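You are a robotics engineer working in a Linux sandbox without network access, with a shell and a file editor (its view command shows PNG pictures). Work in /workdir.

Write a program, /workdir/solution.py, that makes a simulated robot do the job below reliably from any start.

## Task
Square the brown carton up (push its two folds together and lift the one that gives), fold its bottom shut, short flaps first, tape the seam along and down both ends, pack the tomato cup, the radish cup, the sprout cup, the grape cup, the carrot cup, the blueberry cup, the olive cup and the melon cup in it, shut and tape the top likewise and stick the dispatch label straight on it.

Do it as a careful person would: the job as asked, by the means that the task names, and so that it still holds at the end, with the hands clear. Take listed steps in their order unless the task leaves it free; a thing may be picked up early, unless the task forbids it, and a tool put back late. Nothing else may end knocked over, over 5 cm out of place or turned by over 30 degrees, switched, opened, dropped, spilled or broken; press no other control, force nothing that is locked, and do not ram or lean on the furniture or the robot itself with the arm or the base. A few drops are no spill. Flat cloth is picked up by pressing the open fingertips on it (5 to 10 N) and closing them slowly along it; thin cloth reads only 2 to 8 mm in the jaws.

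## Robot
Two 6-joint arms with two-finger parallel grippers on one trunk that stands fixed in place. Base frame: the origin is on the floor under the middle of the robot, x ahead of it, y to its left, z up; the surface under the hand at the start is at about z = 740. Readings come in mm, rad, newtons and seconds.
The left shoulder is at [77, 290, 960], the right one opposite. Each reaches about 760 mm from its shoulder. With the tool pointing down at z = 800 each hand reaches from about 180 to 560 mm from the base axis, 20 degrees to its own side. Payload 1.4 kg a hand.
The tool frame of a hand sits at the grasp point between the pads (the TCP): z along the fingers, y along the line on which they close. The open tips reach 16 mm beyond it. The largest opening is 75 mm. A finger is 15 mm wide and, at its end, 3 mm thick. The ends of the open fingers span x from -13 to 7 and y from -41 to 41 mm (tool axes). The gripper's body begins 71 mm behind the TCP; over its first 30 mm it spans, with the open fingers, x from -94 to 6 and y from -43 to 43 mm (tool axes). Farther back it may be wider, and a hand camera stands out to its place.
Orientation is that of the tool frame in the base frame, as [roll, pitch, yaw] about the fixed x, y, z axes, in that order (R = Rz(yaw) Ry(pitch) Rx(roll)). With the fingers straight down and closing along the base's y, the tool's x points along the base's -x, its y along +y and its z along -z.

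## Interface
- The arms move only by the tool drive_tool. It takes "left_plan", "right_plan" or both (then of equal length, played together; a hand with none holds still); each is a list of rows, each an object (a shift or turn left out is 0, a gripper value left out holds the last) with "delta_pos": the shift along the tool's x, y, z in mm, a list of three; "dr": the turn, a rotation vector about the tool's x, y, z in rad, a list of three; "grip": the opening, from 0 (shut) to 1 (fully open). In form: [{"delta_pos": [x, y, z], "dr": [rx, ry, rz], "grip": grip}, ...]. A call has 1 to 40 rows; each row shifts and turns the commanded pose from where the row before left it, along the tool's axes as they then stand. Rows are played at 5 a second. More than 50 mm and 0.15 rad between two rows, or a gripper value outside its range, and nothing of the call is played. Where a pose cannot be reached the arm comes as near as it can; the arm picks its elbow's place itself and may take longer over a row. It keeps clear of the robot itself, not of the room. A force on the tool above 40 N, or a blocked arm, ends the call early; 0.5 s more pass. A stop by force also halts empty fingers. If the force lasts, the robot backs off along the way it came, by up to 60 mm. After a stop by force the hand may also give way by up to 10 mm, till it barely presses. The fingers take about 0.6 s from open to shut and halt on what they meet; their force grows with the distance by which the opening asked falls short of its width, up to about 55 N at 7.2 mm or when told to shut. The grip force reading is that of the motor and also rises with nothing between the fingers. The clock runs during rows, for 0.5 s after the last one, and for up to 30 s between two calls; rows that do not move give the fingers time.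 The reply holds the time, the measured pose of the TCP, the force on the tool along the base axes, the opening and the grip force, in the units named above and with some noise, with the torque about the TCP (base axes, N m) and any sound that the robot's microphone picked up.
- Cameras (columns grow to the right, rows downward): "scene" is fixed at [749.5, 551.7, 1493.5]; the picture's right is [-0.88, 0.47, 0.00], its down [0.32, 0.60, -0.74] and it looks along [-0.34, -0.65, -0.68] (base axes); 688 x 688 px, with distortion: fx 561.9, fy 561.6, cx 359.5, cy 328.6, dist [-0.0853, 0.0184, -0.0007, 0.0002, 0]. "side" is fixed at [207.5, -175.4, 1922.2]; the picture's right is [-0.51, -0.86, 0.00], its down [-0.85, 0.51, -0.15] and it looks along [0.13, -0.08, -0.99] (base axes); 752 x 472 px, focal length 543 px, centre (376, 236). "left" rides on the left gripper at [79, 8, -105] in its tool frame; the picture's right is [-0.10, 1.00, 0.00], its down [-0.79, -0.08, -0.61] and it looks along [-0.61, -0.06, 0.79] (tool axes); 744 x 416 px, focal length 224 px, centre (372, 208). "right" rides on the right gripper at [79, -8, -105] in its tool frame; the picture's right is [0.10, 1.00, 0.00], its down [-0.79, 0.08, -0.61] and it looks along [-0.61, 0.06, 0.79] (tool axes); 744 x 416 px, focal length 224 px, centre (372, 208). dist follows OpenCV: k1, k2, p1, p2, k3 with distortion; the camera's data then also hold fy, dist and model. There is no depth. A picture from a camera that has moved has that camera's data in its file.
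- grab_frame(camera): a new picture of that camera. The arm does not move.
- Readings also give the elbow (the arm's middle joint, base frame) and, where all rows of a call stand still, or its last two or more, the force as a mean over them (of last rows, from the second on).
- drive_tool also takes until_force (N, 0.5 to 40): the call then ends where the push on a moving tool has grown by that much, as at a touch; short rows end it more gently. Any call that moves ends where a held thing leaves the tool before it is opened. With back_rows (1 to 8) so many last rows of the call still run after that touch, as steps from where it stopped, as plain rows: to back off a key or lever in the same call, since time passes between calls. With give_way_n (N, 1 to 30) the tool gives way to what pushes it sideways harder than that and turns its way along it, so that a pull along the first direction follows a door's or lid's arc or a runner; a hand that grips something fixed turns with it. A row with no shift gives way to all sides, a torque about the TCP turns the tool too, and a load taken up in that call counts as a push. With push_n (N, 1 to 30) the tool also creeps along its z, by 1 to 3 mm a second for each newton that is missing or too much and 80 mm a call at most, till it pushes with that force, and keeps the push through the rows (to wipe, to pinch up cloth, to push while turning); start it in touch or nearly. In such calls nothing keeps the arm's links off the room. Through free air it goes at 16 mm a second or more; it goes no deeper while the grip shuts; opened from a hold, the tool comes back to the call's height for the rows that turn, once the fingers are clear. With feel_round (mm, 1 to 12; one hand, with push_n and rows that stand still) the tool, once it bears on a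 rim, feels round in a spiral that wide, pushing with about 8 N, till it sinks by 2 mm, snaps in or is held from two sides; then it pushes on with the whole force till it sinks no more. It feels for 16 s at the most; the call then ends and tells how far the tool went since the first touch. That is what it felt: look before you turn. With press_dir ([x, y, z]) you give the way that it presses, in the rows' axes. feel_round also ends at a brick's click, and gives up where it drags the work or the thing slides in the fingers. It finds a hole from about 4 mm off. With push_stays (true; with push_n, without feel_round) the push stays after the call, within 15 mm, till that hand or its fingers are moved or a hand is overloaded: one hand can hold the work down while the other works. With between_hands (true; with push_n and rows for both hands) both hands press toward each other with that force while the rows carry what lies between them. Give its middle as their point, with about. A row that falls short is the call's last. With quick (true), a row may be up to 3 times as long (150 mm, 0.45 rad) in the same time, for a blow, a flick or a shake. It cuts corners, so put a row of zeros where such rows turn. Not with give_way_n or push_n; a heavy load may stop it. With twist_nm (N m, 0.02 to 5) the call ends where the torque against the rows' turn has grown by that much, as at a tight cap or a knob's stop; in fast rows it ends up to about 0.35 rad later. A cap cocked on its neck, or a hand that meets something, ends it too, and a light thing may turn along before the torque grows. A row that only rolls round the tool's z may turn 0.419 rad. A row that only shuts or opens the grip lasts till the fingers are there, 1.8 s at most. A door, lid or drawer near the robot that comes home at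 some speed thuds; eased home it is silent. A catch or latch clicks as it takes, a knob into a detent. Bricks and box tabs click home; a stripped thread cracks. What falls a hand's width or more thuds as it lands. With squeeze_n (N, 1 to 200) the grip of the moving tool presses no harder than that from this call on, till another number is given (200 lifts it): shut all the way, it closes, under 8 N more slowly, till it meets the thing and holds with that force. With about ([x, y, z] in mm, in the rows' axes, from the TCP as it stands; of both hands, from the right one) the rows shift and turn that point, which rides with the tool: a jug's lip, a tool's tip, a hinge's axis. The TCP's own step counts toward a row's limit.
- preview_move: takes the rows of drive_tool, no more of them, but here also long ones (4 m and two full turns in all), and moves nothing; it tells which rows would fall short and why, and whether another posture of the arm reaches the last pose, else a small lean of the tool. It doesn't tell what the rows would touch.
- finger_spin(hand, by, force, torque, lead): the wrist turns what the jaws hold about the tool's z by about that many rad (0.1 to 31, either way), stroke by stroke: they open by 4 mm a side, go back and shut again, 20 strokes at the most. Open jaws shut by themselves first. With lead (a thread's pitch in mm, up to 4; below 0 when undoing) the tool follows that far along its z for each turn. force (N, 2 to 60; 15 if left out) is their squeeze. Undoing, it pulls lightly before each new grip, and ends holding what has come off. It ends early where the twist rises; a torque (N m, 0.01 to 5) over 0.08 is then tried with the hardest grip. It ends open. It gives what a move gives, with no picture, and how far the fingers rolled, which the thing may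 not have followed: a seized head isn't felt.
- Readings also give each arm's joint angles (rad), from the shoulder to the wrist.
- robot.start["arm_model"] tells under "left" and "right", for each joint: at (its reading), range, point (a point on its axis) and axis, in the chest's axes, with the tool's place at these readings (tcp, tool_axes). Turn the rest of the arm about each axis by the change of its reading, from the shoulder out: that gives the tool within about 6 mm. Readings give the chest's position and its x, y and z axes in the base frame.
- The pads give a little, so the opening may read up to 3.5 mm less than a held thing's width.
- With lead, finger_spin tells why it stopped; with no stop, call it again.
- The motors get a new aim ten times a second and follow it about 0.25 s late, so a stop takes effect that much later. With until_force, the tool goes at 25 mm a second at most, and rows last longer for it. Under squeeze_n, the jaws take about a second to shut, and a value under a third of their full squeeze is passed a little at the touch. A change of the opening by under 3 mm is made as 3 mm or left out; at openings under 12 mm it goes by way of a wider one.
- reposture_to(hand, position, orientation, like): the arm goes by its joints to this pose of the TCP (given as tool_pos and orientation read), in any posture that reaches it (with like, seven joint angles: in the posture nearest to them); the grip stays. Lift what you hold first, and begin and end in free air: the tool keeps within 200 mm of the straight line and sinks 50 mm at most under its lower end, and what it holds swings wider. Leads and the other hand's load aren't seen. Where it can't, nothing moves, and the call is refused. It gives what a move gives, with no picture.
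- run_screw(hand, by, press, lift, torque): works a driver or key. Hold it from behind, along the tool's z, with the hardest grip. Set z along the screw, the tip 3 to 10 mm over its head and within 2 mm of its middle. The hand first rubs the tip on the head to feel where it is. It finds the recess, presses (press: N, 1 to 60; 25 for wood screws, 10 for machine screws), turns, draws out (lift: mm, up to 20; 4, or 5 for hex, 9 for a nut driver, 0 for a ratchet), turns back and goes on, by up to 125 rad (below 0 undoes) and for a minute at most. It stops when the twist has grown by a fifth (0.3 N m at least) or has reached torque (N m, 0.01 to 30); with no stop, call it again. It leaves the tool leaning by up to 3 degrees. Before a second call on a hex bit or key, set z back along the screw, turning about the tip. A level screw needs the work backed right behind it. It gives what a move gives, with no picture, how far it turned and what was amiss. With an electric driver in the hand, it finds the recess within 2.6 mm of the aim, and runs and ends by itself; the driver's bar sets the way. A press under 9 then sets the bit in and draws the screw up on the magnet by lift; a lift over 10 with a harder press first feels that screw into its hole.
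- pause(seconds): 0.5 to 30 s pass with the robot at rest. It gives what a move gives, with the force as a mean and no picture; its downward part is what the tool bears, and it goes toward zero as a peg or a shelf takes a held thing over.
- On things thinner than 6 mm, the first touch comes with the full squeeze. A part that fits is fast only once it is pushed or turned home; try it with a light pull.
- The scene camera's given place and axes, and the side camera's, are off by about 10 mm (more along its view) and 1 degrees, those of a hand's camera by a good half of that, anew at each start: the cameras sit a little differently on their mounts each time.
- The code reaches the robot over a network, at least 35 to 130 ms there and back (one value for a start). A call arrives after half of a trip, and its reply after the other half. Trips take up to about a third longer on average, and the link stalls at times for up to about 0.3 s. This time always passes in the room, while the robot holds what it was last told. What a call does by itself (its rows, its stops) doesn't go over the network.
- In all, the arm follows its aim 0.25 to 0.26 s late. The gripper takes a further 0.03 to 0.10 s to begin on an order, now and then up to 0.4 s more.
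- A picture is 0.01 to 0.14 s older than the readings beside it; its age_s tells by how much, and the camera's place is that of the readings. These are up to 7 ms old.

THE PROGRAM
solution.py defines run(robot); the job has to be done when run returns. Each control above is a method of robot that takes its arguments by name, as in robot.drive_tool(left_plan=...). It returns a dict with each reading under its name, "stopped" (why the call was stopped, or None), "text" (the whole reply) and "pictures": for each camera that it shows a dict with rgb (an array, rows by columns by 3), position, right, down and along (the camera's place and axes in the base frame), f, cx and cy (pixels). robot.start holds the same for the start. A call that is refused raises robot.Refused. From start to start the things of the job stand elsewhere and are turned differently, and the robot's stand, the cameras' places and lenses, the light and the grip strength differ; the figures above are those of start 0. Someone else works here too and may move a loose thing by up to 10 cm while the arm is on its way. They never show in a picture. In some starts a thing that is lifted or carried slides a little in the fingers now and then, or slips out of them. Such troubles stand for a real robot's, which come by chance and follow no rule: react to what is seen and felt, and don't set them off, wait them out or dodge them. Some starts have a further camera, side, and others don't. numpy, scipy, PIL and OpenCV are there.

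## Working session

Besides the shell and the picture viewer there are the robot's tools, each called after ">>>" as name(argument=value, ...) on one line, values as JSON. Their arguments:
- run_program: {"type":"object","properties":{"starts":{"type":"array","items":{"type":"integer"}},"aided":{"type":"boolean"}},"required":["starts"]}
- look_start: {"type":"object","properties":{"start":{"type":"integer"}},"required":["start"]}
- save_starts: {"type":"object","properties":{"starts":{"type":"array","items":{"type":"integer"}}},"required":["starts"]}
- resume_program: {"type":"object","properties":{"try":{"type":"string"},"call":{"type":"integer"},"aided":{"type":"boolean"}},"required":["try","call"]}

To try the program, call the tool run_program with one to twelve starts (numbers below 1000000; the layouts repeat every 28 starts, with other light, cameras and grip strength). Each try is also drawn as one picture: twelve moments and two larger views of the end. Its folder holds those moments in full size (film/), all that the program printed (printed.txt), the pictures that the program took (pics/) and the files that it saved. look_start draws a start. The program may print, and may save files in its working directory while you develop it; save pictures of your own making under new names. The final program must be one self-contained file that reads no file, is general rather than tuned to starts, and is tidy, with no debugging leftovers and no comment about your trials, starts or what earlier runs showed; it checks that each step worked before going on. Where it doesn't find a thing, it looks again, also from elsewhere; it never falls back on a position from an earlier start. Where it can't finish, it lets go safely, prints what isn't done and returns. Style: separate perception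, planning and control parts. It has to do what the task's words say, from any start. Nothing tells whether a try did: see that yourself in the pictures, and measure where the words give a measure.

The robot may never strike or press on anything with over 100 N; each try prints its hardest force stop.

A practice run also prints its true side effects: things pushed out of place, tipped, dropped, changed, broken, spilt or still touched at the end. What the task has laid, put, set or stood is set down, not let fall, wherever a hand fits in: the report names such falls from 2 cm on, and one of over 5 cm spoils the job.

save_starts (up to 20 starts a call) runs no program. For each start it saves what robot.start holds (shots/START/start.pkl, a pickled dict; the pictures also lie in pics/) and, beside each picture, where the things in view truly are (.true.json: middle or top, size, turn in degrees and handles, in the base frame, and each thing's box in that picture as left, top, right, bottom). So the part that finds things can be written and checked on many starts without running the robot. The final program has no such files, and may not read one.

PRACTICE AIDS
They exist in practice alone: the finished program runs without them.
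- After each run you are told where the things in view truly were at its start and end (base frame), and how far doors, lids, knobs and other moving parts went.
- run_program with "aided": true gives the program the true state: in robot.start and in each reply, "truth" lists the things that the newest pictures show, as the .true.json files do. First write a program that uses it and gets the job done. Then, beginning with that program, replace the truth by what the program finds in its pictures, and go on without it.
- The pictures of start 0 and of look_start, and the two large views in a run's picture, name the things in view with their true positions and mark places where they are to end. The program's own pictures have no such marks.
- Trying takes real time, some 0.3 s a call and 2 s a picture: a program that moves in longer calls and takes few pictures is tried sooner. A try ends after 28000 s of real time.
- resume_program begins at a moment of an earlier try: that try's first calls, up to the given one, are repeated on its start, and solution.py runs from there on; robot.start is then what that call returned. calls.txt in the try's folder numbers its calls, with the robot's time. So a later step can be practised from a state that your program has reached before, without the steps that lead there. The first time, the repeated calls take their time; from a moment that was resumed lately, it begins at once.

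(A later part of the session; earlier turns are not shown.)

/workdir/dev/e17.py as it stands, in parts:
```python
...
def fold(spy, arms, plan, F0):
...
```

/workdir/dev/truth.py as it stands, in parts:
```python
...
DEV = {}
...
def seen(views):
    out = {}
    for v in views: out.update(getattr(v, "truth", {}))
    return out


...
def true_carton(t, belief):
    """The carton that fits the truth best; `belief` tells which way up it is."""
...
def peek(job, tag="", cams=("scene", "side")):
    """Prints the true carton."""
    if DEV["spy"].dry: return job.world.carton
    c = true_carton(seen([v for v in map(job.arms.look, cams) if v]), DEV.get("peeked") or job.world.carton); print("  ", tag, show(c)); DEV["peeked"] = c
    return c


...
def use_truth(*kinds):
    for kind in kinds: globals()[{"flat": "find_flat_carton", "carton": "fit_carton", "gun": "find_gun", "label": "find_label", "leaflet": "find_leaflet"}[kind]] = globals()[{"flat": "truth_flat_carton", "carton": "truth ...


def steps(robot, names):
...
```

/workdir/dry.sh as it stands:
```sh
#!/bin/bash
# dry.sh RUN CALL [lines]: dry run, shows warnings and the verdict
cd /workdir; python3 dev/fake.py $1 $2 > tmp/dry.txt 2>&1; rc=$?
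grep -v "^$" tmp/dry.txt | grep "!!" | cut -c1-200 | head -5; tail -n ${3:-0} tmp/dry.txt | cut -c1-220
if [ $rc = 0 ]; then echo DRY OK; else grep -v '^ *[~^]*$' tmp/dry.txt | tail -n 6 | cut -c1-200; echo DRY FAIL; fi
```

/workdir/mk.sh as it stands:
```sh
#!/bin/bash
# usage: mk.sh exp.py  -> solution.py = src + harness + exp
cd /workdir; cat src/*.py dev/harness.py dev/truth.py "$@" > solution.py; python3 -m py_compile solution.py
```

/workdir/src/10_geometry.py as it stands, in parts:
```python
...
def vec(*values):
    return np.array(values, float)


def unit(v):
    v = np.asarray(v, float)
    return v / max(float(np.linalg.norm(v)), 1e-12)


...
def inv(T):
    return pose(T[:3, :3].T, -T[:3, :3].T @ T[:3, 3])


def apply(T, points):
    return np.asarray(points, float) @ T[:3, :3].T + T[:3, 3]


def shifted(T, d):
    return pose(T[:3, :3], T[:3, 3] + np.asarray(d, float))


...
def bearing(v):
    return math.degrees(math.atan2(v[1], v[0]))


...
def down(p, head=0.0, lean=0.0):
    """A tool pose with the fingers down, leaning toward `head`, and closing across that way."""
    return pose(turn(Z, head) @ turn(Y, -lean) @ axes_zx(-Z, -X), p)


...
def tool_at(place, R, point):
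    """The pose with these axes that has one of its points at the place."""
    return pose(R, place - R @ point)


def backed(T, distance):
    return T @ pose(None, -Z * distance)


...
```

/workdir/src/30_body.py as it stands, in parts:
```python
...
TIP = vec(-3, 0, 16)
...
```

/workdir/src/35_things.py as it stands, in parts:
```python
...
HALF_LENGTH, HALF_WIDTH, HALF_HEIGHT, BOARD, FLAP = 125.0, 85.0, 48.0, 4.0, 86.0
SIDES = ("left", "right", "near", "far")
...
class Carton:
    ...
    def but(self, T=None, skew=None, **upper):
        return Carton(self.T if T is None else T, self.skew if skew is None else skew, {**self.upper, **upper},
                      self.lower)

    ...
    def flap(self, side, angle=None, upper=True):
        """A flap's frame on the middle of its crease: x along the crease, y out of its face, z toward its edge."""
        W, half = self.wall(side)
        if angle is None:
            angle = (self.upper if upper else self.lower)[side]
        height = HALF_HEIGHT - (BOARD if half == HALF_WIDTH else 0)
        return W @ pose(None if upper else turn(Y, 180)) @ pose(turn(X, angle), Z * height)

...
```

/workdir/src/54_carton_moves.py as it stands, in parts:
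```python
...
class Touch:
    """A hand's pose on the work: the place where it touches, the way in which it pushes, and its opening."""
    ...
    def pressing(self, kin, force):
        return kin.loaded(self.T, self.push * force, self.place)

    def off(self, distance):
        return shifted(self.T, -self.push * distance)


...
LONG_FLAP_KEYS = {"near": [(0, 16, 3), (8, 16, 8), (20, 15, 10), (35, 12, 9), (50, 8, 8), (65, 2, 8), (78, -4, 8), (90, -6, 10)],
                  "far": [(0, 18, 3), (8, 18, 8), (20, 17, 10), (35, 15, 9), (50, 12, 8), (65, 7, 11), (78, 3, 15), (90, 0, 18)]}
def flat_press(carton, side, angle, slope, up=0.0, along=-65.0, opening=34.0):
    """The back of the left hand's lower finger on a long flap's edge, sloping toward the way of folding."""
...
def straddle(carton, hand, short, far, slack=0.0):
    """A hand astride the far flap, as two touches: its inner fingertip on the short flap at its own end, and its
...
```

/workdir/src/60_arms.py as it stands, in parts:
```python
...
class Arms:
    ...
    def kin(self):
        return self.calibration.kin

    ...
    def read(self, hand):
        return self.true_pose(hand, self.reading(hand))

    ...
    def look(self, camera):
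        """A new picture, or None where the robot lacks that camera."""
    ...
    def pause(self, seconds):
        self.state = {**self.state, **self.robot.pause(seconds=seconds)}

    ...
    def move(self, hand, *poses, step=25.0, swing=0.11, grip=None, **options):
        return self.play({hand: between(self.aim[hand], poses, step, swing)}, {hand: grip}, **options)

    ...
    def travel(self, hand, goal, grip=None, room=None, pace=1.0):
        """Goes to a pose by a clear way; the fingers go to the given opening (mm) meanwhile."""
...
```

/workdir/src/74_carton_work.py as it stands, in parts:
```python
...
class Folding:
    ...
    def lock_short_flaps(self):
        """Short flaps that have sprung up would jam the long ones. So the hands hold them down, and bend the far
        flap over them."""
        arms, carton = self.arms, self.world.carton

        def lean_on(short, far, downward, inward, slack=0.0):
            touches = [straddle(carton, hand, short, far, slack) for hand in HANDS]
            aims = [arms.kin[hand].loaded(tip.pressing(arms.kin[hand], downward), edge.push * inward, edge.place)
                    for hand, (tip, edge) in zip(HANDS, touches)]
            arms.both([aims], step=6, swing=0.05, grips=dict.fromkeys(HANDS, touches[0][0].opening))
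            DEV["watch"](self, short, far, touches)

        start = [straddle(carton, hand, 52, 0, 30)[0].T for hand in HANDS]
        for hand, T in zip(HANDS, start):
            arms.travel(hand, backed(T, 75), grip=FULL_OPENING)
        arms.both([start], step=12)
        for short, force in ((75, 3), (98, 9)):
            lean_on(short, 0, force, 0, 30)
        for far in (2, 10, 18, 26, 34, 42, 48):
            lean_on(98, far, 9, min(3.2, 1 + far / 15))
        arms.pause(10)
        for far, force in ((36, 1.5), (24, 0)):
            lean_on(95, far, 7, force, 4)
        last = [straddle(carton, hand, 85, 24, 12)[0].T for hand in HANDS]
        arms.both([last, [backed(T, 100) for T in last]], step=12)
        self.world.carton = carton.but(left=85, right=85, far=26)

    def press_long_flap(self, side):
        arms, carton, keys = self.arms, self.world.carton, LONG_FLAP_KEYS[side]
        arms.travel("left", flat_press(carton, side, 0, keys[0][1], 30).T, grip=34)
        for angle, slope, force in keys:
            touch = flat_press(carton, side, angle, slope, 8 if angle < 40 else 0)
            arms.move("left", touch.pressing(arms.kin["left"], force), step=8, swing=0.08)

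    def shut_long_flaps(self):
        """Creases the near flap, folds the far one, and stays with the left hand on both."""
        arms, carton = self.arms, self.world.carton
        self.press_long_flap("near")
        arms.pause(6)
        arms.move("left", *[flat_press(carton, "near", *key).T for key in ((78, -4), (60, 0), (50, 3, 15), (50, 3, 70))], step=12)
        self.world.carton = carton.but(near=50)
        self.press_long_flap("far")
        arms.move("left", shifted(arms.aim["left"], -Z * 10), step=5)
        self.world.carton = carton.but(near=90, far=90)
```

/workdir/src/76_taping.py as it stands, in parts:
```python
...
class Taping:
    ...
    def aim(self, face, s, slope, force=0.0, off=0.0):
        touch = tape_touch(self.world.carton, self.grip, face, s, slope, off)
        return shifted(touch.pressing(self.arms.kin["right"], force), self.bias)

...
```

```bash
cd /workdir && ls runs/086_start11 runs/086_start11/film runs/086_start11/pics | head -80; sed -n 1,200p runs/086_start11/trace.txt | cut -c1-170 | tail -32; cat src/54_carton_moves.py | sed -n 95,186p
```

```text
runs/086_start11:
calls.txt
ck_602_crease_top.pkl
ck_631_lock_top.pkl
ck_657_fold_top.pkl
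film
film.png
pics
printed.txt
rec_carton_589.pkl
rec_carton_604.pkl
rec_carton_633.pkl
solution.py
trace.txt

runs/086_start11/film:
00_889s.png
01_937s.png
02_988s.png
03_988s.png
04_1040s.png
05_1083s.png
06_1084s.png
07_1125s.png
08_1166s.png
09_1166s.png
10_1215s.png
11_1215s.png

runs/086_start11/pics:
648_side.json
648_side.png
649_scene.json
649_scene.png
650_side.json
650_side.png
651_scene.json
651_scene.png
652_side.json
652_side.png
666_scene.json
666_scene.png
667_side.json
667_side.png
672_side.json
672_side.png
674_side.json
674_side.png
676_side.json
676_side.png
678_side.json
678_side.png
680_side.json
680_side.png
682_side.json
682_side.png
684_side.json
684_side.png
686_side.json
686_side.png
688_side.json
688_side.png
691_side.json
691_side.png
693_side.json
693_side.png
695_scene.json
695_scene.png
696_side.json
696_side.png
721_scene.json
721_scene.png
722_side.json
722_side.png
627 1160.6 lean_on:1875     L[452  76 854] e[24 -7 20] a7 F[ 2 -2  3] o41.6 R[ 447 -121  853] e[18  5 21] a7 F[3 0 3] o41.6 
628 1160.6 look side rtf=105 ltf=113 rw=92 lw=92 ftf=33 ([477.0, -26.0, 790.0], -90.0, 90)
629 1162.2 lean_on:1875     L[459  76 854] e[18 -4 13] a5 F[-5  2  9] o45.5 R[ 452 -121  854] e[10  3 13] a5 F[-6 -2  9] o45.4 
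630 1162.2 look side rtf=100 ltf=107 ftf=21 rw=92 lw=92 ([477.0, -26.0, 790.0], -90.0, 90)
631 1165.5 lock_short_fla:1890 L[418 112 943] e[ 4  2 -2] a1 F[ 2 -2 -1] o45.5 R[ 413 -158  944] e[-5 -3  0] a1 F[-1  1 -4] o45.5 
632 1165.5 look scene ltf=77 rtf=88 lw=92 ftf=20 rw=92 ([477.0, -26.0, 790.0], -90.0, 90)
633 1165.5 look side ltf=77 rtf=88 lw=92 ftf=20 rw=92 ([477.0, -26.0, 790.0], -90.0, 90)
634 1171.4 park:1477        R[ 127 -563  983] e[-3 -3 -2] a1 F[ 1  2 -3] o45.5 
635 1174.8 press_long_fla:1895 L[332  36 986] e[ 4  3 -1] a0 F[0 1 5] o33.7 
636 1176.2 press_long_fla:1898 L[332  37 958] e[4 2 1] a1 F[-1  2  7] o33.5 
637 1177.4 press_long_fla:1898 L[344  39 956] e[ 5  0 16] a4 F[-5  1  6] o33.1 
638 1178.6 press_long_fla:1898 L[361  38 954] e[ 5 -3 28] a6 F[-6  2  6] o32.8 
639 1179.8 press_long_fla:1898 L[385  37 953] e[ 8 -4 37] a8 F[-6  2  9] o32.6 
640 1181.3 press_long_fla:1898 L[405  34 950] e[12 -7 56] a13 F[-10   3  18] o32.2 
641 1182.9 press_long_fla:1898 L[422  31 945] e[ 16 -12  74] a17 F[-10   3  20] o31.9 
642 1184.1 press_long_fla:1898 L[438  26 940] e[ 26 -17  92] a21 F[-11   6  27] o31.3 
643 1185.8 press_long_fla:1898 L[446  23 964] e[ 36 -23 142] a33 F[-1  0  5] o30.1 stopped in row 4 (left hand): the force on the tool passed its limit at 40 N (th
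645 1196.8 shut_long_flap:1905 L[402  33 969] e[  0  -1 -21] a6 F[ 0 -2 -4] o30.4 
646 1198.3 press_long_fla:1895 L[519  26 935] e[ -1  -1 -30] a5 F[-5  3  0] o33.5 
647 1200.5 press_long_fla:1895 L[402  35 987] e[ 0  0 -4] a1 F[ 3 -3 -1] o33.5 
648 1202.1 press_long_fla:1895 L[521  28 967] e[1 1 1] a0 F[-5  5  1] o33.5 
649 1203.7 press_long_fla:1898 L[512  32 929] e[-1  1 -2] a0 F[0 0 2] o33.5 
650 1205.3 press_long_fla:1898 L[487  36 907] e[-1  0 -3] a0 F[-1  1 -3] o33.5 
651 1206.7 press_long_fla:1898 L[473  37 908] e[ 7 -2  9] a2 F[6 1 4] o33.1 
652 1208.0 press_long_fla:1898 L[462  35 914] e[12 -3 19] a5 F[4 4 8] o32.8 
653 1209.2 press_long_fla:1898 L[457  28 921] e[21 -9 43] a10 F[ 2 10 19] o32.2 
654 1210.6 press_long_fla:1898 L[426  24 882] e[  8 -17  30] a9 F[-2  0  8] o33.3 
655 1212.2 press_long_fla:1898 L[418  27 862] e[ 12 -20  39] a10 F[-7  2 14] o32.9 
656 1213.6 press_long_fla:1898 L[420  26 857] e[ 19 -25  60] a15 F[-4  3 20] o32.6 
657 1214.6 shut_long_flap:1908 L[422  25 854] e[ 21 -26  67] a17 F[-5  3 22] o32.6 
658 1214.6 look scene ltf=108 lw=89 lbf=89 bw=90 btf=-42 ([529.0, -73.0, 870.0], -102.0, 121)
659 1214.6 look side ltf=108 lw=89 lbf=89 bw=90 btf=-42 ([529.0, -73.0, 870.0], -102.0, 121)
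    def off(self, distance):
        return shifted(self.T, -self.push * distance)


def end_pinch(C, hand, pivot, way, lean):
    """The shut fingers' end on the hand's own end wall, on a line through the pivot. They lean from the wall's normal
    toward the far side, or by `way` degrees below it."""
    inward = unit(flat(C[:3, 0])) * SIDE[hand]
    aside = cross(Z, inward) * SIDE[hand] * cosd(way) - Z * sind(way)
    place = apply(C, pivot) - inward * (HALF_LENGTH + BOARD)
    R = axes_zx(inward * cosd(lean) + aside * sind(lean), -aside)
    return Touch(tool_at(place, R, TIP), place, inward, 0.0)


def plan_lay_down(kins, carton, room, goal):
    """The touches by which both hands lift the standing carton beside its middle, so that it swings over between
    their tips, and lay it at the goal."""
    last = carton.but(goal).set_down().T
    tilted = [last @ about([0, HALF_WIDTH + BOARD, -HALF_HEIGHT - FLAP], X, angle) for angle in (45, 30, 15, 0)]
    path = [carton.T, shifted(carton.T, Z * 35), shifted(tilted[0], Z * 8), *tilted]

    def touches(p):
        return [[end_pinch(C, hand, [0, *p[:2]], *p[2 + 2 * k:4 + 2 * k]) for k, hand in enumerate(HANDS)] for C in path]

    def trouble(p):
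        stations, values = touches(p), []
        for k, hand in enumerate(HANDS):
            first, top, end = (stations[n][k] for n in (0, 2, -1))
            values.append(max(strain(kins[hand], T, room, hand_balls(hand, 0))[0]
                              for T in (first.off(30), first.T, top.T, end.T, end.off(30))))
        beyond = np.maximum(0, np.abs(p - [-50, 0, 45, 20, 45, 20]) - [12, 24, 90, 5, 90, 5]).sum()
        return max(values) + 0.3 * min(values) + beyond / 4 + (p[0] + p[1]) / 130

    seeds = [(-45, up, left, 23, right, 23) for up in (0, 20) for left in (25, 45, 65) for right in (45, 70)]
    return touches(minimise(trouble, seeds, (5, 8, 10, 2, 10, 2), rounds=16)[0])


# ==================================================== planning: folding the flaps

HOOK_KEYS = np.array([[0, 35, 11, 0, 56, 20], [45, 35, 11, 0, 56, 20], [60, 36, 8, 25, 44, 16], [90, 36, 0, 80, 14, 4],
                      [120, 28, 0, 90, 14, 0], [155, 16, 0, 90, 14, 0]], float)


def hook(carton, hand, angle, off=0.0, radius=63.0):
    """The pad of the outer finger on the short flap at the hand's own end."""
    lean, tilt, roll, opening, aside = (np.interp(angle, HOOK_KEYS[:, 0], column) for column in HOOK_KEYS.T[1:])
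    inward, away = -carton.wall(hand)[0][:3, 1], carton.T[:3, 1]
    fingers = (inward * sind(lean) - Z * cosd(lean)) * cosd(tilt) + away * sind(tilt)
    R = axes_zx(fingers, -away * cosd(roll) - inward * sind(roll))
    F = carton.flap(hand, angle)
    place = apply(F, [-aside, BOARD / 2 + off, radius])
    return Touch(tool_at(place, R, vec(0, SIDE[hand] * opening / 2, 15)), place, -F[:3, 1], opening)


LONG_FLAP_KEYS = {"near": [(0, 16, 3), (8, 16, 8), (20, 15, 10), (35, 12, 9), (50, 8, 8), (65, 2, 8), (78, -4, 8), (90, -6, 10)],
                  "far": [(0, 18, 3), (8, 18, 8), (20, 17, 10), (35, 15, 9), (50, 12, 8), (65, 7, 11), (78, 3, 15), (90, 0, 18)]}


def flat_press(carton, side, angle, slope, up=0.0, along=-65.0, opening=34.0):
    """The back of the left hand's lower finger on a long flap's edge, sloping toward the way of folding."""
    push = -Z * cosd(slope) - carton.wall(side)[0][:3, 1] * sind(slope)
    way = heading(bearing(carton.T[:3, 0]) + 52)
    R = axes_zy(unit(way - push * (way @ push)) * cosd(18) + push * sind(18), -push)
    place = apply(carton.flap(side, angle), [0, BOARD / 2, FLAP]) + carton.T[:3, 0] * along + Z * up
    return Touch(tool_at(place, R, vec(-13.5, -opening / 2 - 17, -26)), place, push, opening)


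def straddle(carton, hand, short, far, slack=0.0):
    """A hand astride the far flap, as two touches: its inner fingertip on the short flap at its own end, and its
    outer finger on the far flap's edge, or `slack` mm off it."""
    along, F = carton.T[:3, 0], carton.flap(hand, short)
    R = turn(along, max(12, far + 4)) @ down(along, bearing(along * SIDE[hand]), 24)[:3, :3]
    tip = apply(F, [0, BOARD / 2, 45]) + carton.T[:3, 1] * (HALF_WIDTH - 34)
    edge = apply(carton.flap("far", far), [0, BOARD / 2, FLAP]) - along * SIDE[hand] * 85
    outward = R[:, 1] * SIDE[hand]
    opening = min(FULL_OPENING, (edge - tip) @ outward - 2 + slack)
    T = tool_at(tip, R, TIP - Y * SIDE[hand] * (opening / 2 + 2))
    return Touch(T, tip, -F[:3, 1], opening), Touch(T, edge, -outward, opening)


def plan_site(world):
    """Where the carton stands to be folded and taped: on the table, as near as may be to where the arms work best."""
    def site(p):
        return pose(turn(Z, p[2]), [p[0], p[1], TABLE + HALF_HEIGHT + FLAP])

    def cost(p):
        feet = apply(site(p), [[x * HALF_LENGTH, y * HALF_WIDTH, 0] for x in (-1, 1) for y in (-1, 1)])
        return norm((p - best) * [1, 0.6, 3]) + 10 * max(0, world.overhang(feet) - 10)

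    best = vec(400, -80, -90)
    own = vec(*world.carton.T[:2, 3], bearing(world.carton.T[:3, 0]))
    return site(minimise(cost, [best, own], (25, 25, 6), rounds=30)[0])
```

View /workdir/runs/086_start11/film.png

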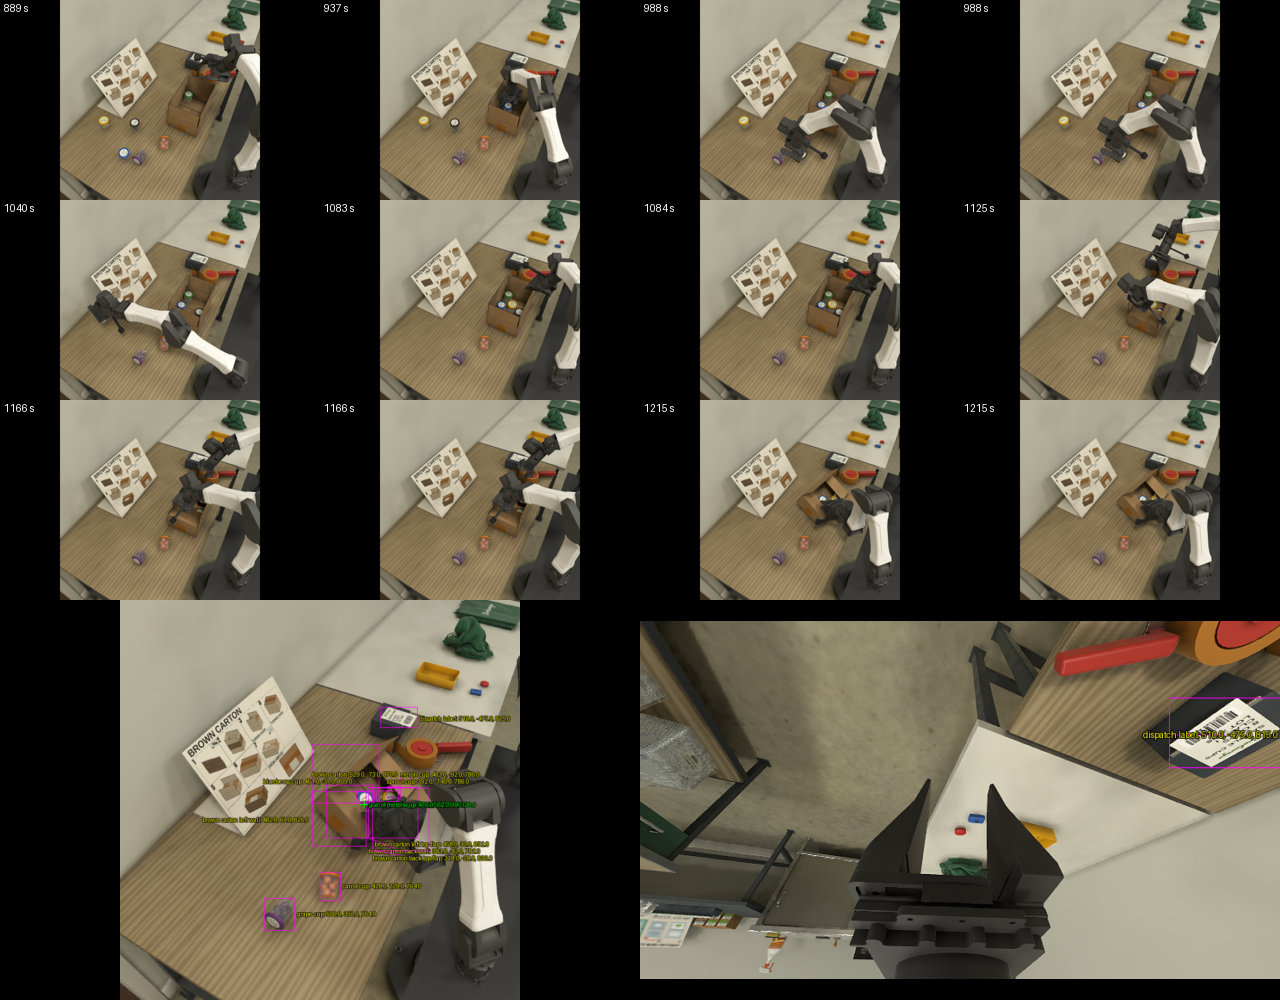

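```bash
cd /workdir && cat src/60_arms.py | sed -n 1,206p; cat src/80_job.py; grep -n "def down" -A8 src/10_geometry.py; grep -n "class Touch" -A14 src/54_carton_moves.py
```

```text
# ================================================================= control

def between(start, poses, step, swing):
    """Evenly spaced poses from the start through the given ones."""
    out = []
    for goal in poses:
        far, angle = gap(start, goal)
        count = max(1, math.ceil(far / step - 1e-6), math.ceil(angle / swing - 1e-6))
        out += [blend(start, goal, (k + 1) / count) for k in range(count)]
        start = goal
    return out


class Arms:
    """Both arms and the cameras. All poses that go in and out are true ones, in the base frame."""

    def __init__(self, robot, world):
        self.robot, self.world, self.state = robot, world, robot.start
        self.nominal = {hand: Kinematics(robot.start, hand) for hand in HANDS}
        self.calibration = Calibration(self.nominal)
        self.command = {hand: self.reading(hand) for hand in HANDS}
        self.aim, self.heard = {}, ""
        self.load = dict.fromkeys(HANDS, NO_LOAD)
        self.recalibrated()

    @property
    def kin(self):
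        return self.calibration.kin

    def recalibrated(self):
        self.aim = {hand: self.true_pose(hand, self.command[hand]) for hand in HANDS}

    def reading(self, hand):
        R = Rotation.from_euler("xyz", self.state[hand + "_orientation"]).as_matrix()
        return pose(R, self.state[hand + "_tool_pos"])

    def motor_angles(self, hand, reading):
        q, rough = self.nominal[hand].inverse(reading), np.array(self.state[hand + "_joint angles"])[Kinematics.USED]
        return rough if q is None or norm(q - rough) > 2.5 else q

    def load_on(self, hand, q):
        """The torques that the held thing's weight puts on the joints."""
        kin, load = self.nominal[hand], self.load[hand]
        return kin.torques(q, -Z * load.weight, apply(kin.forward(q), load.centre)) if load.weight else np.zeros(6)

    def sag(self, hand, q):
        return self.kin[hand].flex * (self.nominal[hand].weight_on(q) + self.load_on(hand, q))

    def bent_joints(self, hand, reading):
        q = self.motor_angles(hand, reading)
        return q + self.sag(hand, q)

    def true_pose(self, hand, reading):
        return self.kin[hand].forward(self.bent_joints(hand, reading))

    def to_command(self, hand, T):
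        q = self.kin[hand].inverse(T)
        if q is None:
            return self.command[hand] @ inv(self.aim[hand]) @ T
        return self.nominal[hand].forward(q - self.sag(hand, q) - self.load_on(hand, q) / Kinematics.STIFFNESS)

    def joints(self, hand):
        return self.bent_joints(hand, self.reading(hand))

    def read(self, hand):
        return self.true_pose(hand, self.reading(hand))

    def force(self, hand):
        return np.array(self.state[hand + "_ft_force"], float)

    def opening(self, hand):
        return float(self.state[hand + "_opening"])

    def tool_balls(self, hand, opening=None):
        return np.vstack([hand_balls(hand, self.opening(hand) if opening is None else opening), self.load[hand].balls])

    def balls(self, hand):
        return arm_balls(self.kin[hand], self.joints(hand), self.tool_balls(hand))

    def room(self, hand):
        """All that this hand has to keep clear of, with the other arm where it is now."""
        return Room(self.world.groups(), self.balls(OTHER[hand]))

    def look(self, camera):
        """A new picture, or None where the robot lacks that camera."""
        if camera not in self.robot.start["pictures"]:
            return None
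        reply = self.robot.grab_frame(camera=camera)
        self.state = {**self.state, **reply}
        view = View(camera, reply["pictures"][camera])
        if camera in HANDS:
            view.joints = self.motor_angles(camera, self.reading(camera))
            view.torques = self.nominal[camera].weight_on(view.joints) + self.load_on(camera, view.joints)
            view.mount = inv(self.reading(camera)) @ view.given
        view.T = self.calibration.camera_pose(view)
        balls = np.vstack([self.balls(hand) for hand in HANDS])
        view.robot = balls[np.linalg.norm(balls[:, :3] - view.eye, axis=1) > 50]
        return view

    def pause(self, seconds):
        self.state = {**self.state, **self.robot.pause(seconds=seconds)}

    def rows_to(self, hand, T):
        command = self.to_command(hand, T)
        step = inv(self.command[hand]) @ command
        far, angle = gap(np.eye(4), step)
        step = blend(np.eye(4), step, min(1.0, 49 / max(far, 1), 0.148 / max(angle, 0.01)))
        self.aim[hand], self.command[hand] = T, self.command[hand] @ step
        return {"delta_pos": step[:3, 3].tolist(), "dr": rotvec_of(step[:3, :3]).tolist()}

    def play(self, paths, grips=None, **options):
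        """Plays poses, one a row, for one hand or both. Gives None, or why the move ended early."""
        count, self.heard = max(len(path) for path in paths.values()), ""
        for first in range(0, count, 40):
            plans = {}
            for hand, path in paths.items():
                rows = [self.rows_to(hand, path[min(k, len(path) - 1)]) for k in range(first, min(first + 40, count))]
                if grips and grips.get(hand) is not None:
                    rows[0]["grip"] = min(1.0, max(0.0, grips[hand] / FULL_OPENING))
                plans[hand + "_plan"] = rows
            self.state = self.robot.drive_tool(**plans, **options)
            self.heard += " ".join(line for line in self.state["text"].split("\n") if line.startswith("heard"))
            why = self.state["stopped"] or ("out of reach" if "out of reach" in self.state["text"] else None)
            if why:
                self.resync(*paths)
                return why
        return None

    def resync(self, *hands):
        """After a stop, the robot's command is where its tool stands."""
        for hand in hands:
            self.command[hand], self.aim[hand] = self.reading(hand), self.read(hand)

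    def move(self, hand, *poses, step=25.0, swing=0.11, grip=None, **options):
        return self.play({hand: between(self.aim[hand], poses, step, swing)}, {hand: grip}, **options)

    def both(self, pairs, step=25.0, swing=0.11, grips=None, **options):
        """Moves both hands in step through pairs of poses (left, right)."""
        paths, last = {hand: [] for hand in HANDS}, [self.aim[hand] for hand in HANDS]
        for pair in pairs:
            count = max(len(between(a, [b], step, swing)) for a, b in zip(last, pair))
            for hand, a, b in zip(HANDS, last, pair):
                paths[hand] += [blend(a, b, (k + 1) / count) for k in range(count)]
            last = pair
        return self.play(paths, grips, **options)

    def grip(self, hand, opening, rows=1, **options):
        return self.play({hand: [self.aim[hand]] * rows}, {hand: opening}, **options)

    def let_go(self, hand, opening):
        self.load[hand] = NO_LOAD
        self.move(hand, self.aim[hand])
        self.grip(hand, opening, 2)

    def park(self, hand):
        """Takes an arm to its own side, out of the way of the other and of the cameras."""
        head = 75 * SIDE[hand]
        place = down(flat(self.kin[hand].base) + heading(head) * 270 + Z * 985, head, 12)
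        if gap(self.aim[hand], place)[0] > 20:
            self.travel(hand, place)

    def settle(self, hand, goal, point=TIP, within=1.5, tries=3):
        """Makes up for the arm's friction and sag, till a point of the free hand is where the goal has it."""
        for _ in range(tries):
            miss = apply(goal, point) - apply(self.read(hand), point)
            if norm(miss) < within or norm(miss) > 25:
                break
            self.move(hand, shifted(self.aim[hand], 0.85 * miss))

    def travel(self, hand, goal, grip=None, room=None, pace=1.0):
        """Goes to a pose by a clear way; the fingers go to the given opening (mm) meanwhile."""
        kin = self.kin[hand]
        target = kin.inverse(goal)
        if kin.margin(target) < 0:
            raise Trouble("a pose is out of the %s arm's reach" % hand)
        balls = self.tool_balls(hand, max(self.opening(hand), grip or 0))
        room = room or self.room(hand)
        if room.clearance(arm_balls(kin, target, balls)) < 0:
            raise Trouble("something is in the %s arm's way" % hand)
        for attempt in range(3):
            start = kin.inverse(self.aim[hand])
            start = self.joints(hand) if start is None else start
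            way = PathPlanner(kin, room, balls, attempt).plan(start, target)
            if way is None:
                break
            rows, last, before = [], self.aim[hand], self.aim[hand]
            for a, b in zip(way, way[1:]):
                for s in np.linspace(0, 1, 2 + int(np.abs(b - a).max() / 0.012))[1:]:
                    T = kin.forward(a + (b - a) * s)
                    far, angle = gap(last, T)
                    if far > 36 * pace or angle > 0.125:
                        rows.append(before)
                        last = before
                    before = T
            rows = [self.aim[hand]] + between(self.aim[hand], rows + [goal], 44, 0.14)
            why = self.play({hand: rows[1:]}, {hand: grip})
            misses = [far + 200 * angle for far, angle in (gap(self.read(hand), T) for T in rows)]
            if why is None and misses[-1] < 35:
                return
            self.resync(hand)
            at = int(np.argmin(misses))
            self.move(hand, *rows[max(0, at - 4):max(1, at)][::-1])
            room = room.plus(**{"hitch %d" % attempt: [drum(pose(None, rows[min(at + 1, len(rows) - 1)][:3, 3]), 5, 5)]})
        raise Trouble("no clear way for the %s arm" % hand)


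# ================================================================= the job

class Job:
    def __init__(self, robot):
        self.world = World()
        self.arms = Arms(robot, self.world)
        self.eyes = Eyes(self.arms)
        self.handling, self.folding = Handling(self.arms, self.eyes), Folding(self.arms, self.eyes)
        self.taping = Taping(self.arms, self.eyes)
        self.site = self.gun_home = self.gun_rest = None

    def survey(self):
        self.eyes.survey()
        self.site = plan_site(self.world)

    def make_room(self):
        """Lays the tape gun ready, and clears the cups from where the carton and the hands will be."""
        arms, world = self.arms, self.world
        plan = Squaring(world.carton, self.site)
        tubes = [plan.carton(skew, plan.slide) for skew in (30, 90, 150)]
        standing = box(self.site, [HALF_LENGTH + 45, HALF_WIDTH + 70, 150])
        shapes = [standing] + [shape for carton in (world.carton, *tubes) for shape in carton.shapes()]
        tips = [plan.beside_folds(3), plan.rise(60, 9), plan.rise(105, 6), (plan.tip(plan.slide - 30, 20, 40), plan.beside_folds(3)[1])]
        hands = np.vstack([placed(T, hand_balls(hand, 0)) for pair in tips for hand, T in zip(HANDS, pair)])
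        self.gun_home = self.eyes.gun()
        keep_out = shapes + [box(T, [60, 22, 10]) for T in [shifted(plan.beside_folds(3)[1], Z * 15)]]
        self.gun_rest, _ = plan_gun_rest(arms.kin["right"], world, Room(world.groups()).without("gun"), keep_out)
        self.handling.take_gun(CARRY_GRIP)
        self.handling.leave_gun(self.gun_rest, CARRY_GRIP)
        self.handling.clear(np.vstack([hands, filling(shapes)]), np.zeros((0, 4)))

    def square_up(self):
        plan = Squaring(self.eyes.carton(*HANDS), self.site)
        self.folding.pop(plan)
        self.folding.bend_past_square(Squaring(self.eyes.carton("right"), self.site))

    def stand_up(self):
        self.eyes.carton(*HANDS)
        self.folding.stand_up(self.site)

    def fold_bottom(self):
        self.eyes.carton(*HANDS)
        self.folding.crease_short_flaps(148)
        self.eyes.carton(*HANDS)
        self.arms.park("right")
        self.folding.shut_long_flaps()

    def tape1(self):
        self.eyes.carton("right")
        self.handling.take_gun(TAPING_GRIP)
        self.taping.start_strip()
        self.taping.run_along()

    def tape2(self):
        self.taping.brace()
        self.taping.end_strip()

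    def tape3(self):
        self.taping.cut()
        self.arms.park("left")
        self.handling.leave_gun(self.gun_rest, TAPING_GRIP)

    def lay_down(self):
        self.eyes.carton(*HANDS)
        self.folding.lay_down(self.site @ pose(turn(X, -90), Y * 40))

    def turn_up(self):
        self.eyes.carton(*HANDS)
        self.folding.stand_up(shifted(self.site, Y * 55 - X * 10))

    def pack(self):
        world = self.world
        for hand in HANDS:
            self.arms.park(hand)
        self.eyes.contents("left")
        for name, slot in zip(LID_COLOURS, SLOTS):
            if name not in world.packed:
                self.handling.pack(name, slot)
                self.arms.park("right")
                inside = self.eyes.contents("left")
                print("  ", len(inside), name in inside, apply(inv(world.carton.T), world.cups[name]).round(), cups_in(self).split(name[:2])[-1])

    def crease_top(self):
        self.eyes.carton()
        self.folding.crease_short_flaps(100)

    def lock_top(self):
        self.eyes.carton()
        self.folding.lock_short_flaps()

    def fold_top(self):
        self.eyes.carton()
        self.arms.park("right")
        self.folding.shut_long_flaps()
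125:def down(p, head=0.0, lean=0.0):
126-    """A tool pose with the fingers down, leaning toward `head`, and closing across that way."""
127-    return pose(turn(Z, head) @ turn(Y, -lean) @ axes_zx(-Z, -X), p)
128-
129-
130-def attitude(head, pitch, roll):
131-    """Tool axes: the fingers point toward `head` and `pitch` degrees down; with no roll they close level."""
132-    return turn(Z, head) @ turn(Y, pitch - 90) @ axes_zx(-Z, -X) @ turn(Z, roll)
133-
86:class Touch:
87-    """A hand's pose on the work: the place where it touches, the way in which it pushes, and its opening."""
88-
89-    def __init__(self, T, place, push, opening):
90-        self.T, self.place, self.push, self.opening = T, place, push, opening
91-
92-    def pressing(self, kin, force):
93-        return kin.loaded(self.T, self.push * force, self.place)
94-
95-    def off(self, distance):
96-        return shifted(self.T, -self.push * distance)
97-
98-
99-def end_pinch(C, hand, pivot, way, lean):
100-    """The shut fingers' end on the hand's own end wall, on a line through the pivot. They lean from the wall's normal
```

```bash
cd /workdir && python3 - <<'EOF'
import re
p='src/54_carton_moves.py'; s=open(p).read()
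s=s.replace('''def plan_site(world):''','''def tip_press(carton, angle):
    """The end of the right hand's shut fingers on the far flap."""
    F = carton.flap("far", angle)
    place = apply(F, [0, BOARD / 2, 66]) + carton.T[:3, 0] * 72
    R = down(place, bearing(carton.T[:3, 1]) + 5, 6)[:3, :3]
    return Touch(tool_at(place, R, vec(0, 0, 16)), place, unit(-F[:3, 1] - Z), 0.0)


def plan_site(world):''')
open(p,'w').write(s)
p='src/74_carton_work.py'; s=open(p).read()
a=s.index('        arms.pause(10)\n        for far, force in ((36'); b=s.index('    def press_long_flap')
s=s[:a]+'''        self.world.carton = carton.but(left=90, right=90, far=46)

    def shut_far_flap(self):
        """The right hand takes the far flap over from both, and presses it shut."""
        arms, carton = self.arms, self.world.carton

        def leave(hand):
            touch = straddle(carton, hand, 88, 46, 8)[0]
            arms.move(hand, touch.T, step=8, grip=touch.opening)
            arms.move(hand, backed(touch.T, 100), step=14)

        leave("right")
        arms.travel("right", shifted(tip_press(carton, 46).T, Z * 45), grip=0)
        arms.move("right", tip_press(carton, 46).off(6), tip_press(carton, 46).pressing(arms.kin["right"], 4), step=8)
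        DEV["watch"](self)
        leave("left")
        for angle, force in ((50, 7), (60, 8), (70, 9), (80, 10), (90, 12)):
            arms.move("right", tip_press(carton, angle).pressing(arms.kin["right"], force), step=8)
            DEV["watch"](self)
        self.world.carton = carton.but(far=90)

    def shut_near_flap(self):
        """The left hand folds the near flap, and stays on both, so that the right one can leave."""
        arms, carton = self.arms, self.world.carton
        self.press_long_flap("near")
        DEV["watch"](self)
        self.hold_long_flaps()
        arms.move("right", shifted(tip_press(carton, 90).T, Z * 10), shifted(tip_press(carton, 90).T, Z * 70 + carton.T[:3, 0] * 40), step=12)
        DEV["watch"](self)

    def hold_long_flaps(self):
        arms, carton = self.arms, self.world.carton
        angle, slope, force = LONG_FLAP_KEYS["far"][-1]
        arms.move("left", shifted(flat_press(carton, "far", angle, slope).pressing(arms.kin["left"], force), -Z * 10), step=5, swing=0.05)
        self.world.carton = carton.but(near=90, far=90)

'''+s[b:]
s=s.replace('''            DEV["watch"](self, short, far, touches)\n''','')
s=s.replace('''        self.press_long_flap("far")
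        arms.move("left", shifted(arms.aim["left"], -Z * 10), step=5)
        self.world.carton = carton.but(near=90, far=90)''','''        self.press_long_flap("far")
        self.hold_long_flaps()''')
open(p,'w').write(s)
p='src/80_job.py'; s=open(p).read()
a=s.index('    def fold_top')
s=s[:a]+'''    def far_top(self):
        self.folding.shut_far_flap()

    def fold_top(self):
        self.folding.shut_near_flap()
'''
open(p,'w').write(s)
EOF
cat > dev/x5.py <<'EOF'

def watch(fold):
    if DEV["spy"].dry: return
    a = fold.arms; c = true_carton(seen([a.look("side"), a.look("scene")]), fold.world.carton)
    print("  ", apply(inv(fold.world.carton.T), apply(a.read("right"), TIP)).round(), (inv(fold.world.carton.T) @ c.T)[:2, 3].round(), [round(c.upper[s]) for s in SIDES])

def run(robot):
    use_truth("flat", "carton", "gun", "label", "leaflet"); DEV["watch"] = watch
    spy, job = steps(robot, ["pack", "crease_top", "lock_top", "far_top", "fold_top"]); peek(job)
EOF
./mk.sh dev/x5.py; ./dry.sh 086 602 6; cat dev/truth.py | sed -n 60,155p
```

```text
== lock_top done: call 616, t 1143
== far_top done: call 627, t 1162
== fold_top done: call 638, t 1178
DRY OK
    R = c.T[:3, :3]
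    return "at %s yaw %.0f pitch %.0f roll %.0f skew %.0f up %s low %s" % (c.T[:3, 3].round(), bearing(R[:, 0]), math.degrees(math.atan2(R[2, 1], R[2, 2])), math.degrees(math.asin(R[2, 0])), c.skew, [round(c.upper[s]) for s in SIDES], [round(c.lower[s]) for s in SIDES])


def peek(job, tag="", cams=("scene", "side")):
    """Prints the true carton."""
    if DEV["spy"].dry: return job.world.carton
    c = true_carton(seen([v for v in map(job.arms.look, cams) if v]), DEV.get("peeked") or job.world.carton); print("  ", tag, show(c)); DEV["peeked"] = c
    return c


def truth_flat_carton(views):
    t = {**DEV["spy"].truth, **seen(views)}; k = t.get("brown carton")
    if k is None:
        i = t["brown carton inside"]; k = dict(yaw=i["yaw"], centre=vec(*i["top"]) + heading(i["yaw"] + 90) * 42)
    ex = heading(k["yaw"])
    return lying_carton(vec(*k["centre"][:2], TABLE) - ex * 125, ex, 2)


def truth_fit_carton(views, belief):
    if DEV["spy"].dry: return belief
    c = true_carton(seen(views), belief); record("carton", views, belief, c); DEV.get("quiet") or print("   carton", show(c)); DEV["peeked"] = None
    return c


def truth_gun(views, guess=None):
    if DEV["spy"].dry and guess is not None: return guess
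    t = {**DEV["spy"].truth, **seen(views)}
    if "red tape gun" not in t:
        print("   NO GUN IN TRUTH")
        if guess is not None: return guess
        c = truth_flat_carton(views); a = 45 if c.T[1, 3] > 250 else 0
        return pose(turn(Z, 10 + a), flat(c.T[:3, 3]) + turn(Z, a) @ vec(-70, -350, 769))
    k = t["red tape gun"]; G = pose(turn(Z, k["yaw"]), k["handles"][0])
    if guess is not None: record("gun", views, guess, G)
    return G


def truth_label(views, guess=None):
    k = {**DEV["spy"].truth, **seen(views)}["dispatch label"]
    return pose(turn(Z, k["yaw"]), k["centre"])


def truth_leaflet(views, world):
    c = world.carton.T[:3, 3]; way = heading(bearing(world.gun[:3, 0]) - 10)
    return [box(pose(turn(Z, bearing(way)) @ turn(Y, 30), flat(c) + way * 365 + Z * 870), [5, 230, 150])]


def use_truth(*kinds):
    for kind in kinds: globals()[{"flat": "find_flat_carton", "carton": "fit_carton", "gun": "find_gun", "label": "find_label", "leaflet": "find_leaflet"}[kind]] = globals()[{"flat": "truth_flat_carton", "carton": "truth_fit_carton"}.get(kind, "truth_" + kind)]


def steps(robot, names):
    spy, job, last = begin(robot); DEV["spy"] = spy
    if last in ("pack",) and not spy.dry:
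        job.eyes.fixed_views(); job.world.cups = {n: vec(*f[:2], max(f[2], TABLE)) for n, f in true_cups(spy).items()}
    for name in names[names.index(last) + 1 if last in names else 0:]:
        getattr(job, name)(); checkpoint(job, name)
    return spy, job


def why(kin, T, room, tool_balls, skip=None):
    q = kin.inverse(T)
    if q is None: return "unreachable"
    b = arm_balls(kin, q, tool_balls); g = room.gaps(b)
    if skip is not None: g[:, skip] = 999
    s, k = np.unravel_index(g.argmin(), g.shape); m = np.minimum(q - kin.low, kin.high - q)
    other = "" if room.balls is None else " arm %.0f" % ball_gap(b, room.balls)
    return "j%d %.2f %s/b%d %.0f%s" % (m.argmin(), m.min(), room.names[s], k, g.min(), other)


def gun_true(t, guess):
    def G(p): return pose(rot(p[3:]) @ guess[:3, :3], guess[:3, 3] + p[:3])
    def res(p):
        g = G(p); u = g[:3, 0]
        return np.r_[g[:3, 3] - t['handles'][0], apply(g, [93.2, 17.5, 0]) - t['centre'], wrap(bearing(u) - t['yaw']) * min(1, norm(u[:2]) * 3 + 0.2),
                     math.degrees(math.acos(g[2, 2])) - t['tilt'], p[3:] * 3]
    return G(least_squares(res, np.zeros(6), x_scale=[1, 1, 1, .01, .01, .01]).x)


def watch_tape(cams=("scene",)):
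    _roll = Taping.roll
    def roll(self, *st, **k):
        _roll(self, *st, **k); heard = self.arms.heard
        if DEV["spy"].dry: return
        t = seen([v for v in map(self.arms.look, cams) if v]); G0 = self.arms.read("right") @ inv(self.grip); c = self.world.carton
        s = "   %-28s read %s" % (st[-1], apply(inv(c.T), apply(G0, ROLLER)).round())
        if "red tape gun" in t:
            G = gun_true(t["red tape gun"], G0); s += " true %s b%.0f" % (apply(inv(c.T), apply(G, ROLLER)).round(), math.degrees(math.atan2(-G[2, 0], G[2, 1])))
        k = true_carton(t, c); print(s, "c", (inv(c.T) @ k.T)[:2, 3].round(), round(bearing(k.T[:3, 0])), round(k.upper["near"]), round(k.upper["far"]), heard[7:12])
    Taping.roll = roll


def cups_in(job):
    c = job.world.carton
    return " ".join("%s%s%s" % (n[:2], apply(inv(c.T), k["centre"])[:2].round().astype(int), "t%d" % k["tilt"] if k["tilt"] else "") for n, k in DEV["spy"].truth.items() if n.endswith(" cup") and abs(apply(inv(c.T), k["centre"])[0]) < 130)
```

>>> resume_program(try="085_start11", call=585, aided=true)

```text
start 11: the program ran to its end; ended at 1193 s after 71 calls; force stops 2, the hardest at 41 N; side effects: cup carton back top is still touched; picture: runs/087_start11/film.png
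truly, at the start (base frame, mm): brown carton middle [435.0, 65.0, 742.0], turned -90.0 degrees; tomato cup middle [408.0, 251.0, 770.0], turned 72.0 degrees; brown carton inside top [393.0, 65.0, 828.0], turned -90.0 degrees; radish cup middle [323.0, -532.0, 770.0], turned 174.0 degrees; sprout cup middle [404.0, 373.0, 770.0], turned 97.0 degrees; grape cup middle [504.0, 273.0, 770.0], turned 157.0 degrees; carrot cup middle [660.0, 352.0, 770.0], turned 110.0 degrees; blueberry cup middle [569.0, 384.0, 770.0], turned 164.0 degrees; olive cup middle [620.0, 210.0, 770.0], turned -94.0 degrees; melon cup middle [778.0, 278.0, 770.0], turned -145.0 degrees; dispatch label middle [510.0, -475.0, 815.0], turned -90.0 degrees; brown carton back bottom flap middle [344.0, -105.0, 752.0], turned to 0.0 degrees (shut 90.0, open 0.0); brown carton front bottom flap middle [344.0, 65.0, 742.0], turned to 0.0 degrees (shut 90.0, open 0.0); brown carton left bottom flap middle [348.0, 105.0, 749.0], turned to 0.0 degrees (shut 90.0, open 0.0); brown carton back wall middle [435.0, -105.0, 752.0], turned to 178.0 degrees (shut 90.0, open 0.0); brown carton left wall middle [435.0, 105.0, 749.0], turned to 2.0 degrees (shut 90.0, open 0.0)
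truly, at the end (base frame, mm): brown carton middle [442.0, -47.0, 790.0], turned -108.0 degrees; tomato cup middle [437.0, 56.0, 777.0], turned 15.0 degrees; radish cup middle [341.0, 85.0, 777.0], turned -79.0 degrees; sprout cup middle [378.0, -124.0, 777.0], turned -26.0 degrees; grape cup middle [500.0, 350.0, 764.0], turned 174.0 degrees; carrot cup middle [428.0, 229.0, 764.0], turned 42.0 degrees; blueberry cup middle [417.0, -34.0, 774.0], turned 45.0 degrees; olive cup middle [307.0, -4.0, 773.0], turned 171.0 degrees; melon cup middle [349.0, -51.0, 776.0], turned 79.0 degrees; dispatch label middle [510.0, -475.0, 815.0], turned -90.0 degrees; brown carton front top flap middle [434.0, -45.0, 880.0], turned to 12.3 degrees (shut 90.0, open 0.0); brown carton left top flap middle [385.0, 59.0, 843.0], turned to 78.6 degrees (shut 90.0, open 0.0); brown carton right top flap middle [334.0, -102.0, 843.0], turned to 78.5 degrees (shut 90.0, open 0.0); brown carton back top flap middle [282.0, 3.0, 881.0], turned to 7.1 degrees (shut 90.0, open 0.0); brown carton left wall middle [398.0, 100.0, 790.0], turned to 89.9 degrees (shut 90.0, open 0.0); brown carton right wall middle [321.0, -142.0, 790.0], turned to 89.9 degrees (shut 90.0, open 0.0)
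truly, parts that move: brown carton back bottom flap turns from 90 (shut) to 0 (open) degrees: 0 at the start, 0 to 0 on the way, 0 at the end; brown carton front bottom flap turns from 90 (shut) to 0 (open) degrees: 0 at the start, 0 to 90 on the way, 90 at the end; brown carton left bottom flap turns from 90 (shut) to 0 (open) degrees: 0 at the start, 0 to 89.9 on the way, 89.7 at the end; brown carton back wall turns from 90 (shut) to 0 (open) degrees: 178 at the start, 87.9 to 178 on the way, 87.9 at the end; brown carton left wall turns from 90 (shut) to 0 (open) degrees: 2 at the start, 2 to 92.1 on the way, 89.9 at the end; brown carton back top flap turns from 90 (shut) to 0 (open) degrees: 1.1 at the start, -0.2 to 17.9 on the way, 7.1 at the end; brown carton left top flap turns from 90 (shut) to 0 (open) degrees: 0.9 at the start, 0.9 to 113.4 on the way, 78.6 at the end; brown carton front top flap turns from 90 (shut) to 0 (open) degrees: 1.1 at the start, 0.5 to 46.9 on the way, 12.3 at the end
   carton at [391. -23. 790.] yaw -89 pitch -0 roll -0 skew 88 up [1, 0, 1, 1] low [97, 93, 90, 90]
== crease_top done: call 602, t 1126
   carton at [391. -23. 790.] yaw -90 pitch 0 roll -0 skew 88 up [65, 64, 0, 0] low [97, 93, 90, 90]
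== lock_top done: call 616, t 1147
   [75. 45. 98.] [ 2. -3.] [113, 88, 0, 43]
   [80. 29. 89.] [ -7. -42.] [82, 86, 0, 24]
   [81. 24. 79.] [ -7. -48.] [82, 86, 0, 23]
   [81. 20. 66.] [ -8. -54.] [81, 86, 0, 22]
   [80. 22. 56.] [ -9. -55.] [81, 86, 0, 22]
   [79. 25. 48.] [ -9. -55.] [81, 86, 0, 21]
== far_top done: call 639, t 1169
647 1180.9 press_long_fla:1934 L[420  14 944] e[  7 -29  96] a24 F[1 0 3] o34.4 stopped in row 3 (left hand): the force on the tool passed its limit at 40 N (th
648 1184.9 press_long_fla:1934 L[432   9 944] e[ 21 -38 122] a29 F[-3  2  2] o34.2 stopped in row 16 (left hand): the arm was blocked (hand on something outside); 
   [97. 61. 54.] [ -1. -30.] [78, 78, 0, 12]
651 1190.0 hold_long_flap:1926 L[428  15 950] e[ 27 -36 162] a35 F[0 3 8] o34.4 stopped in row 21 (left hand): the force on the tool passed its limit at 41 N (t
   [128.  45. 131.] [ -2. -31.] [79, 78, 7, 12]
== fold_top done: call 654, t 1192
    at [359. -21. 790.] yaw -108 pitch -0 roll -0 skew 90 up [79, 78, 7, 12] low [97, 93, 90, 90]
```

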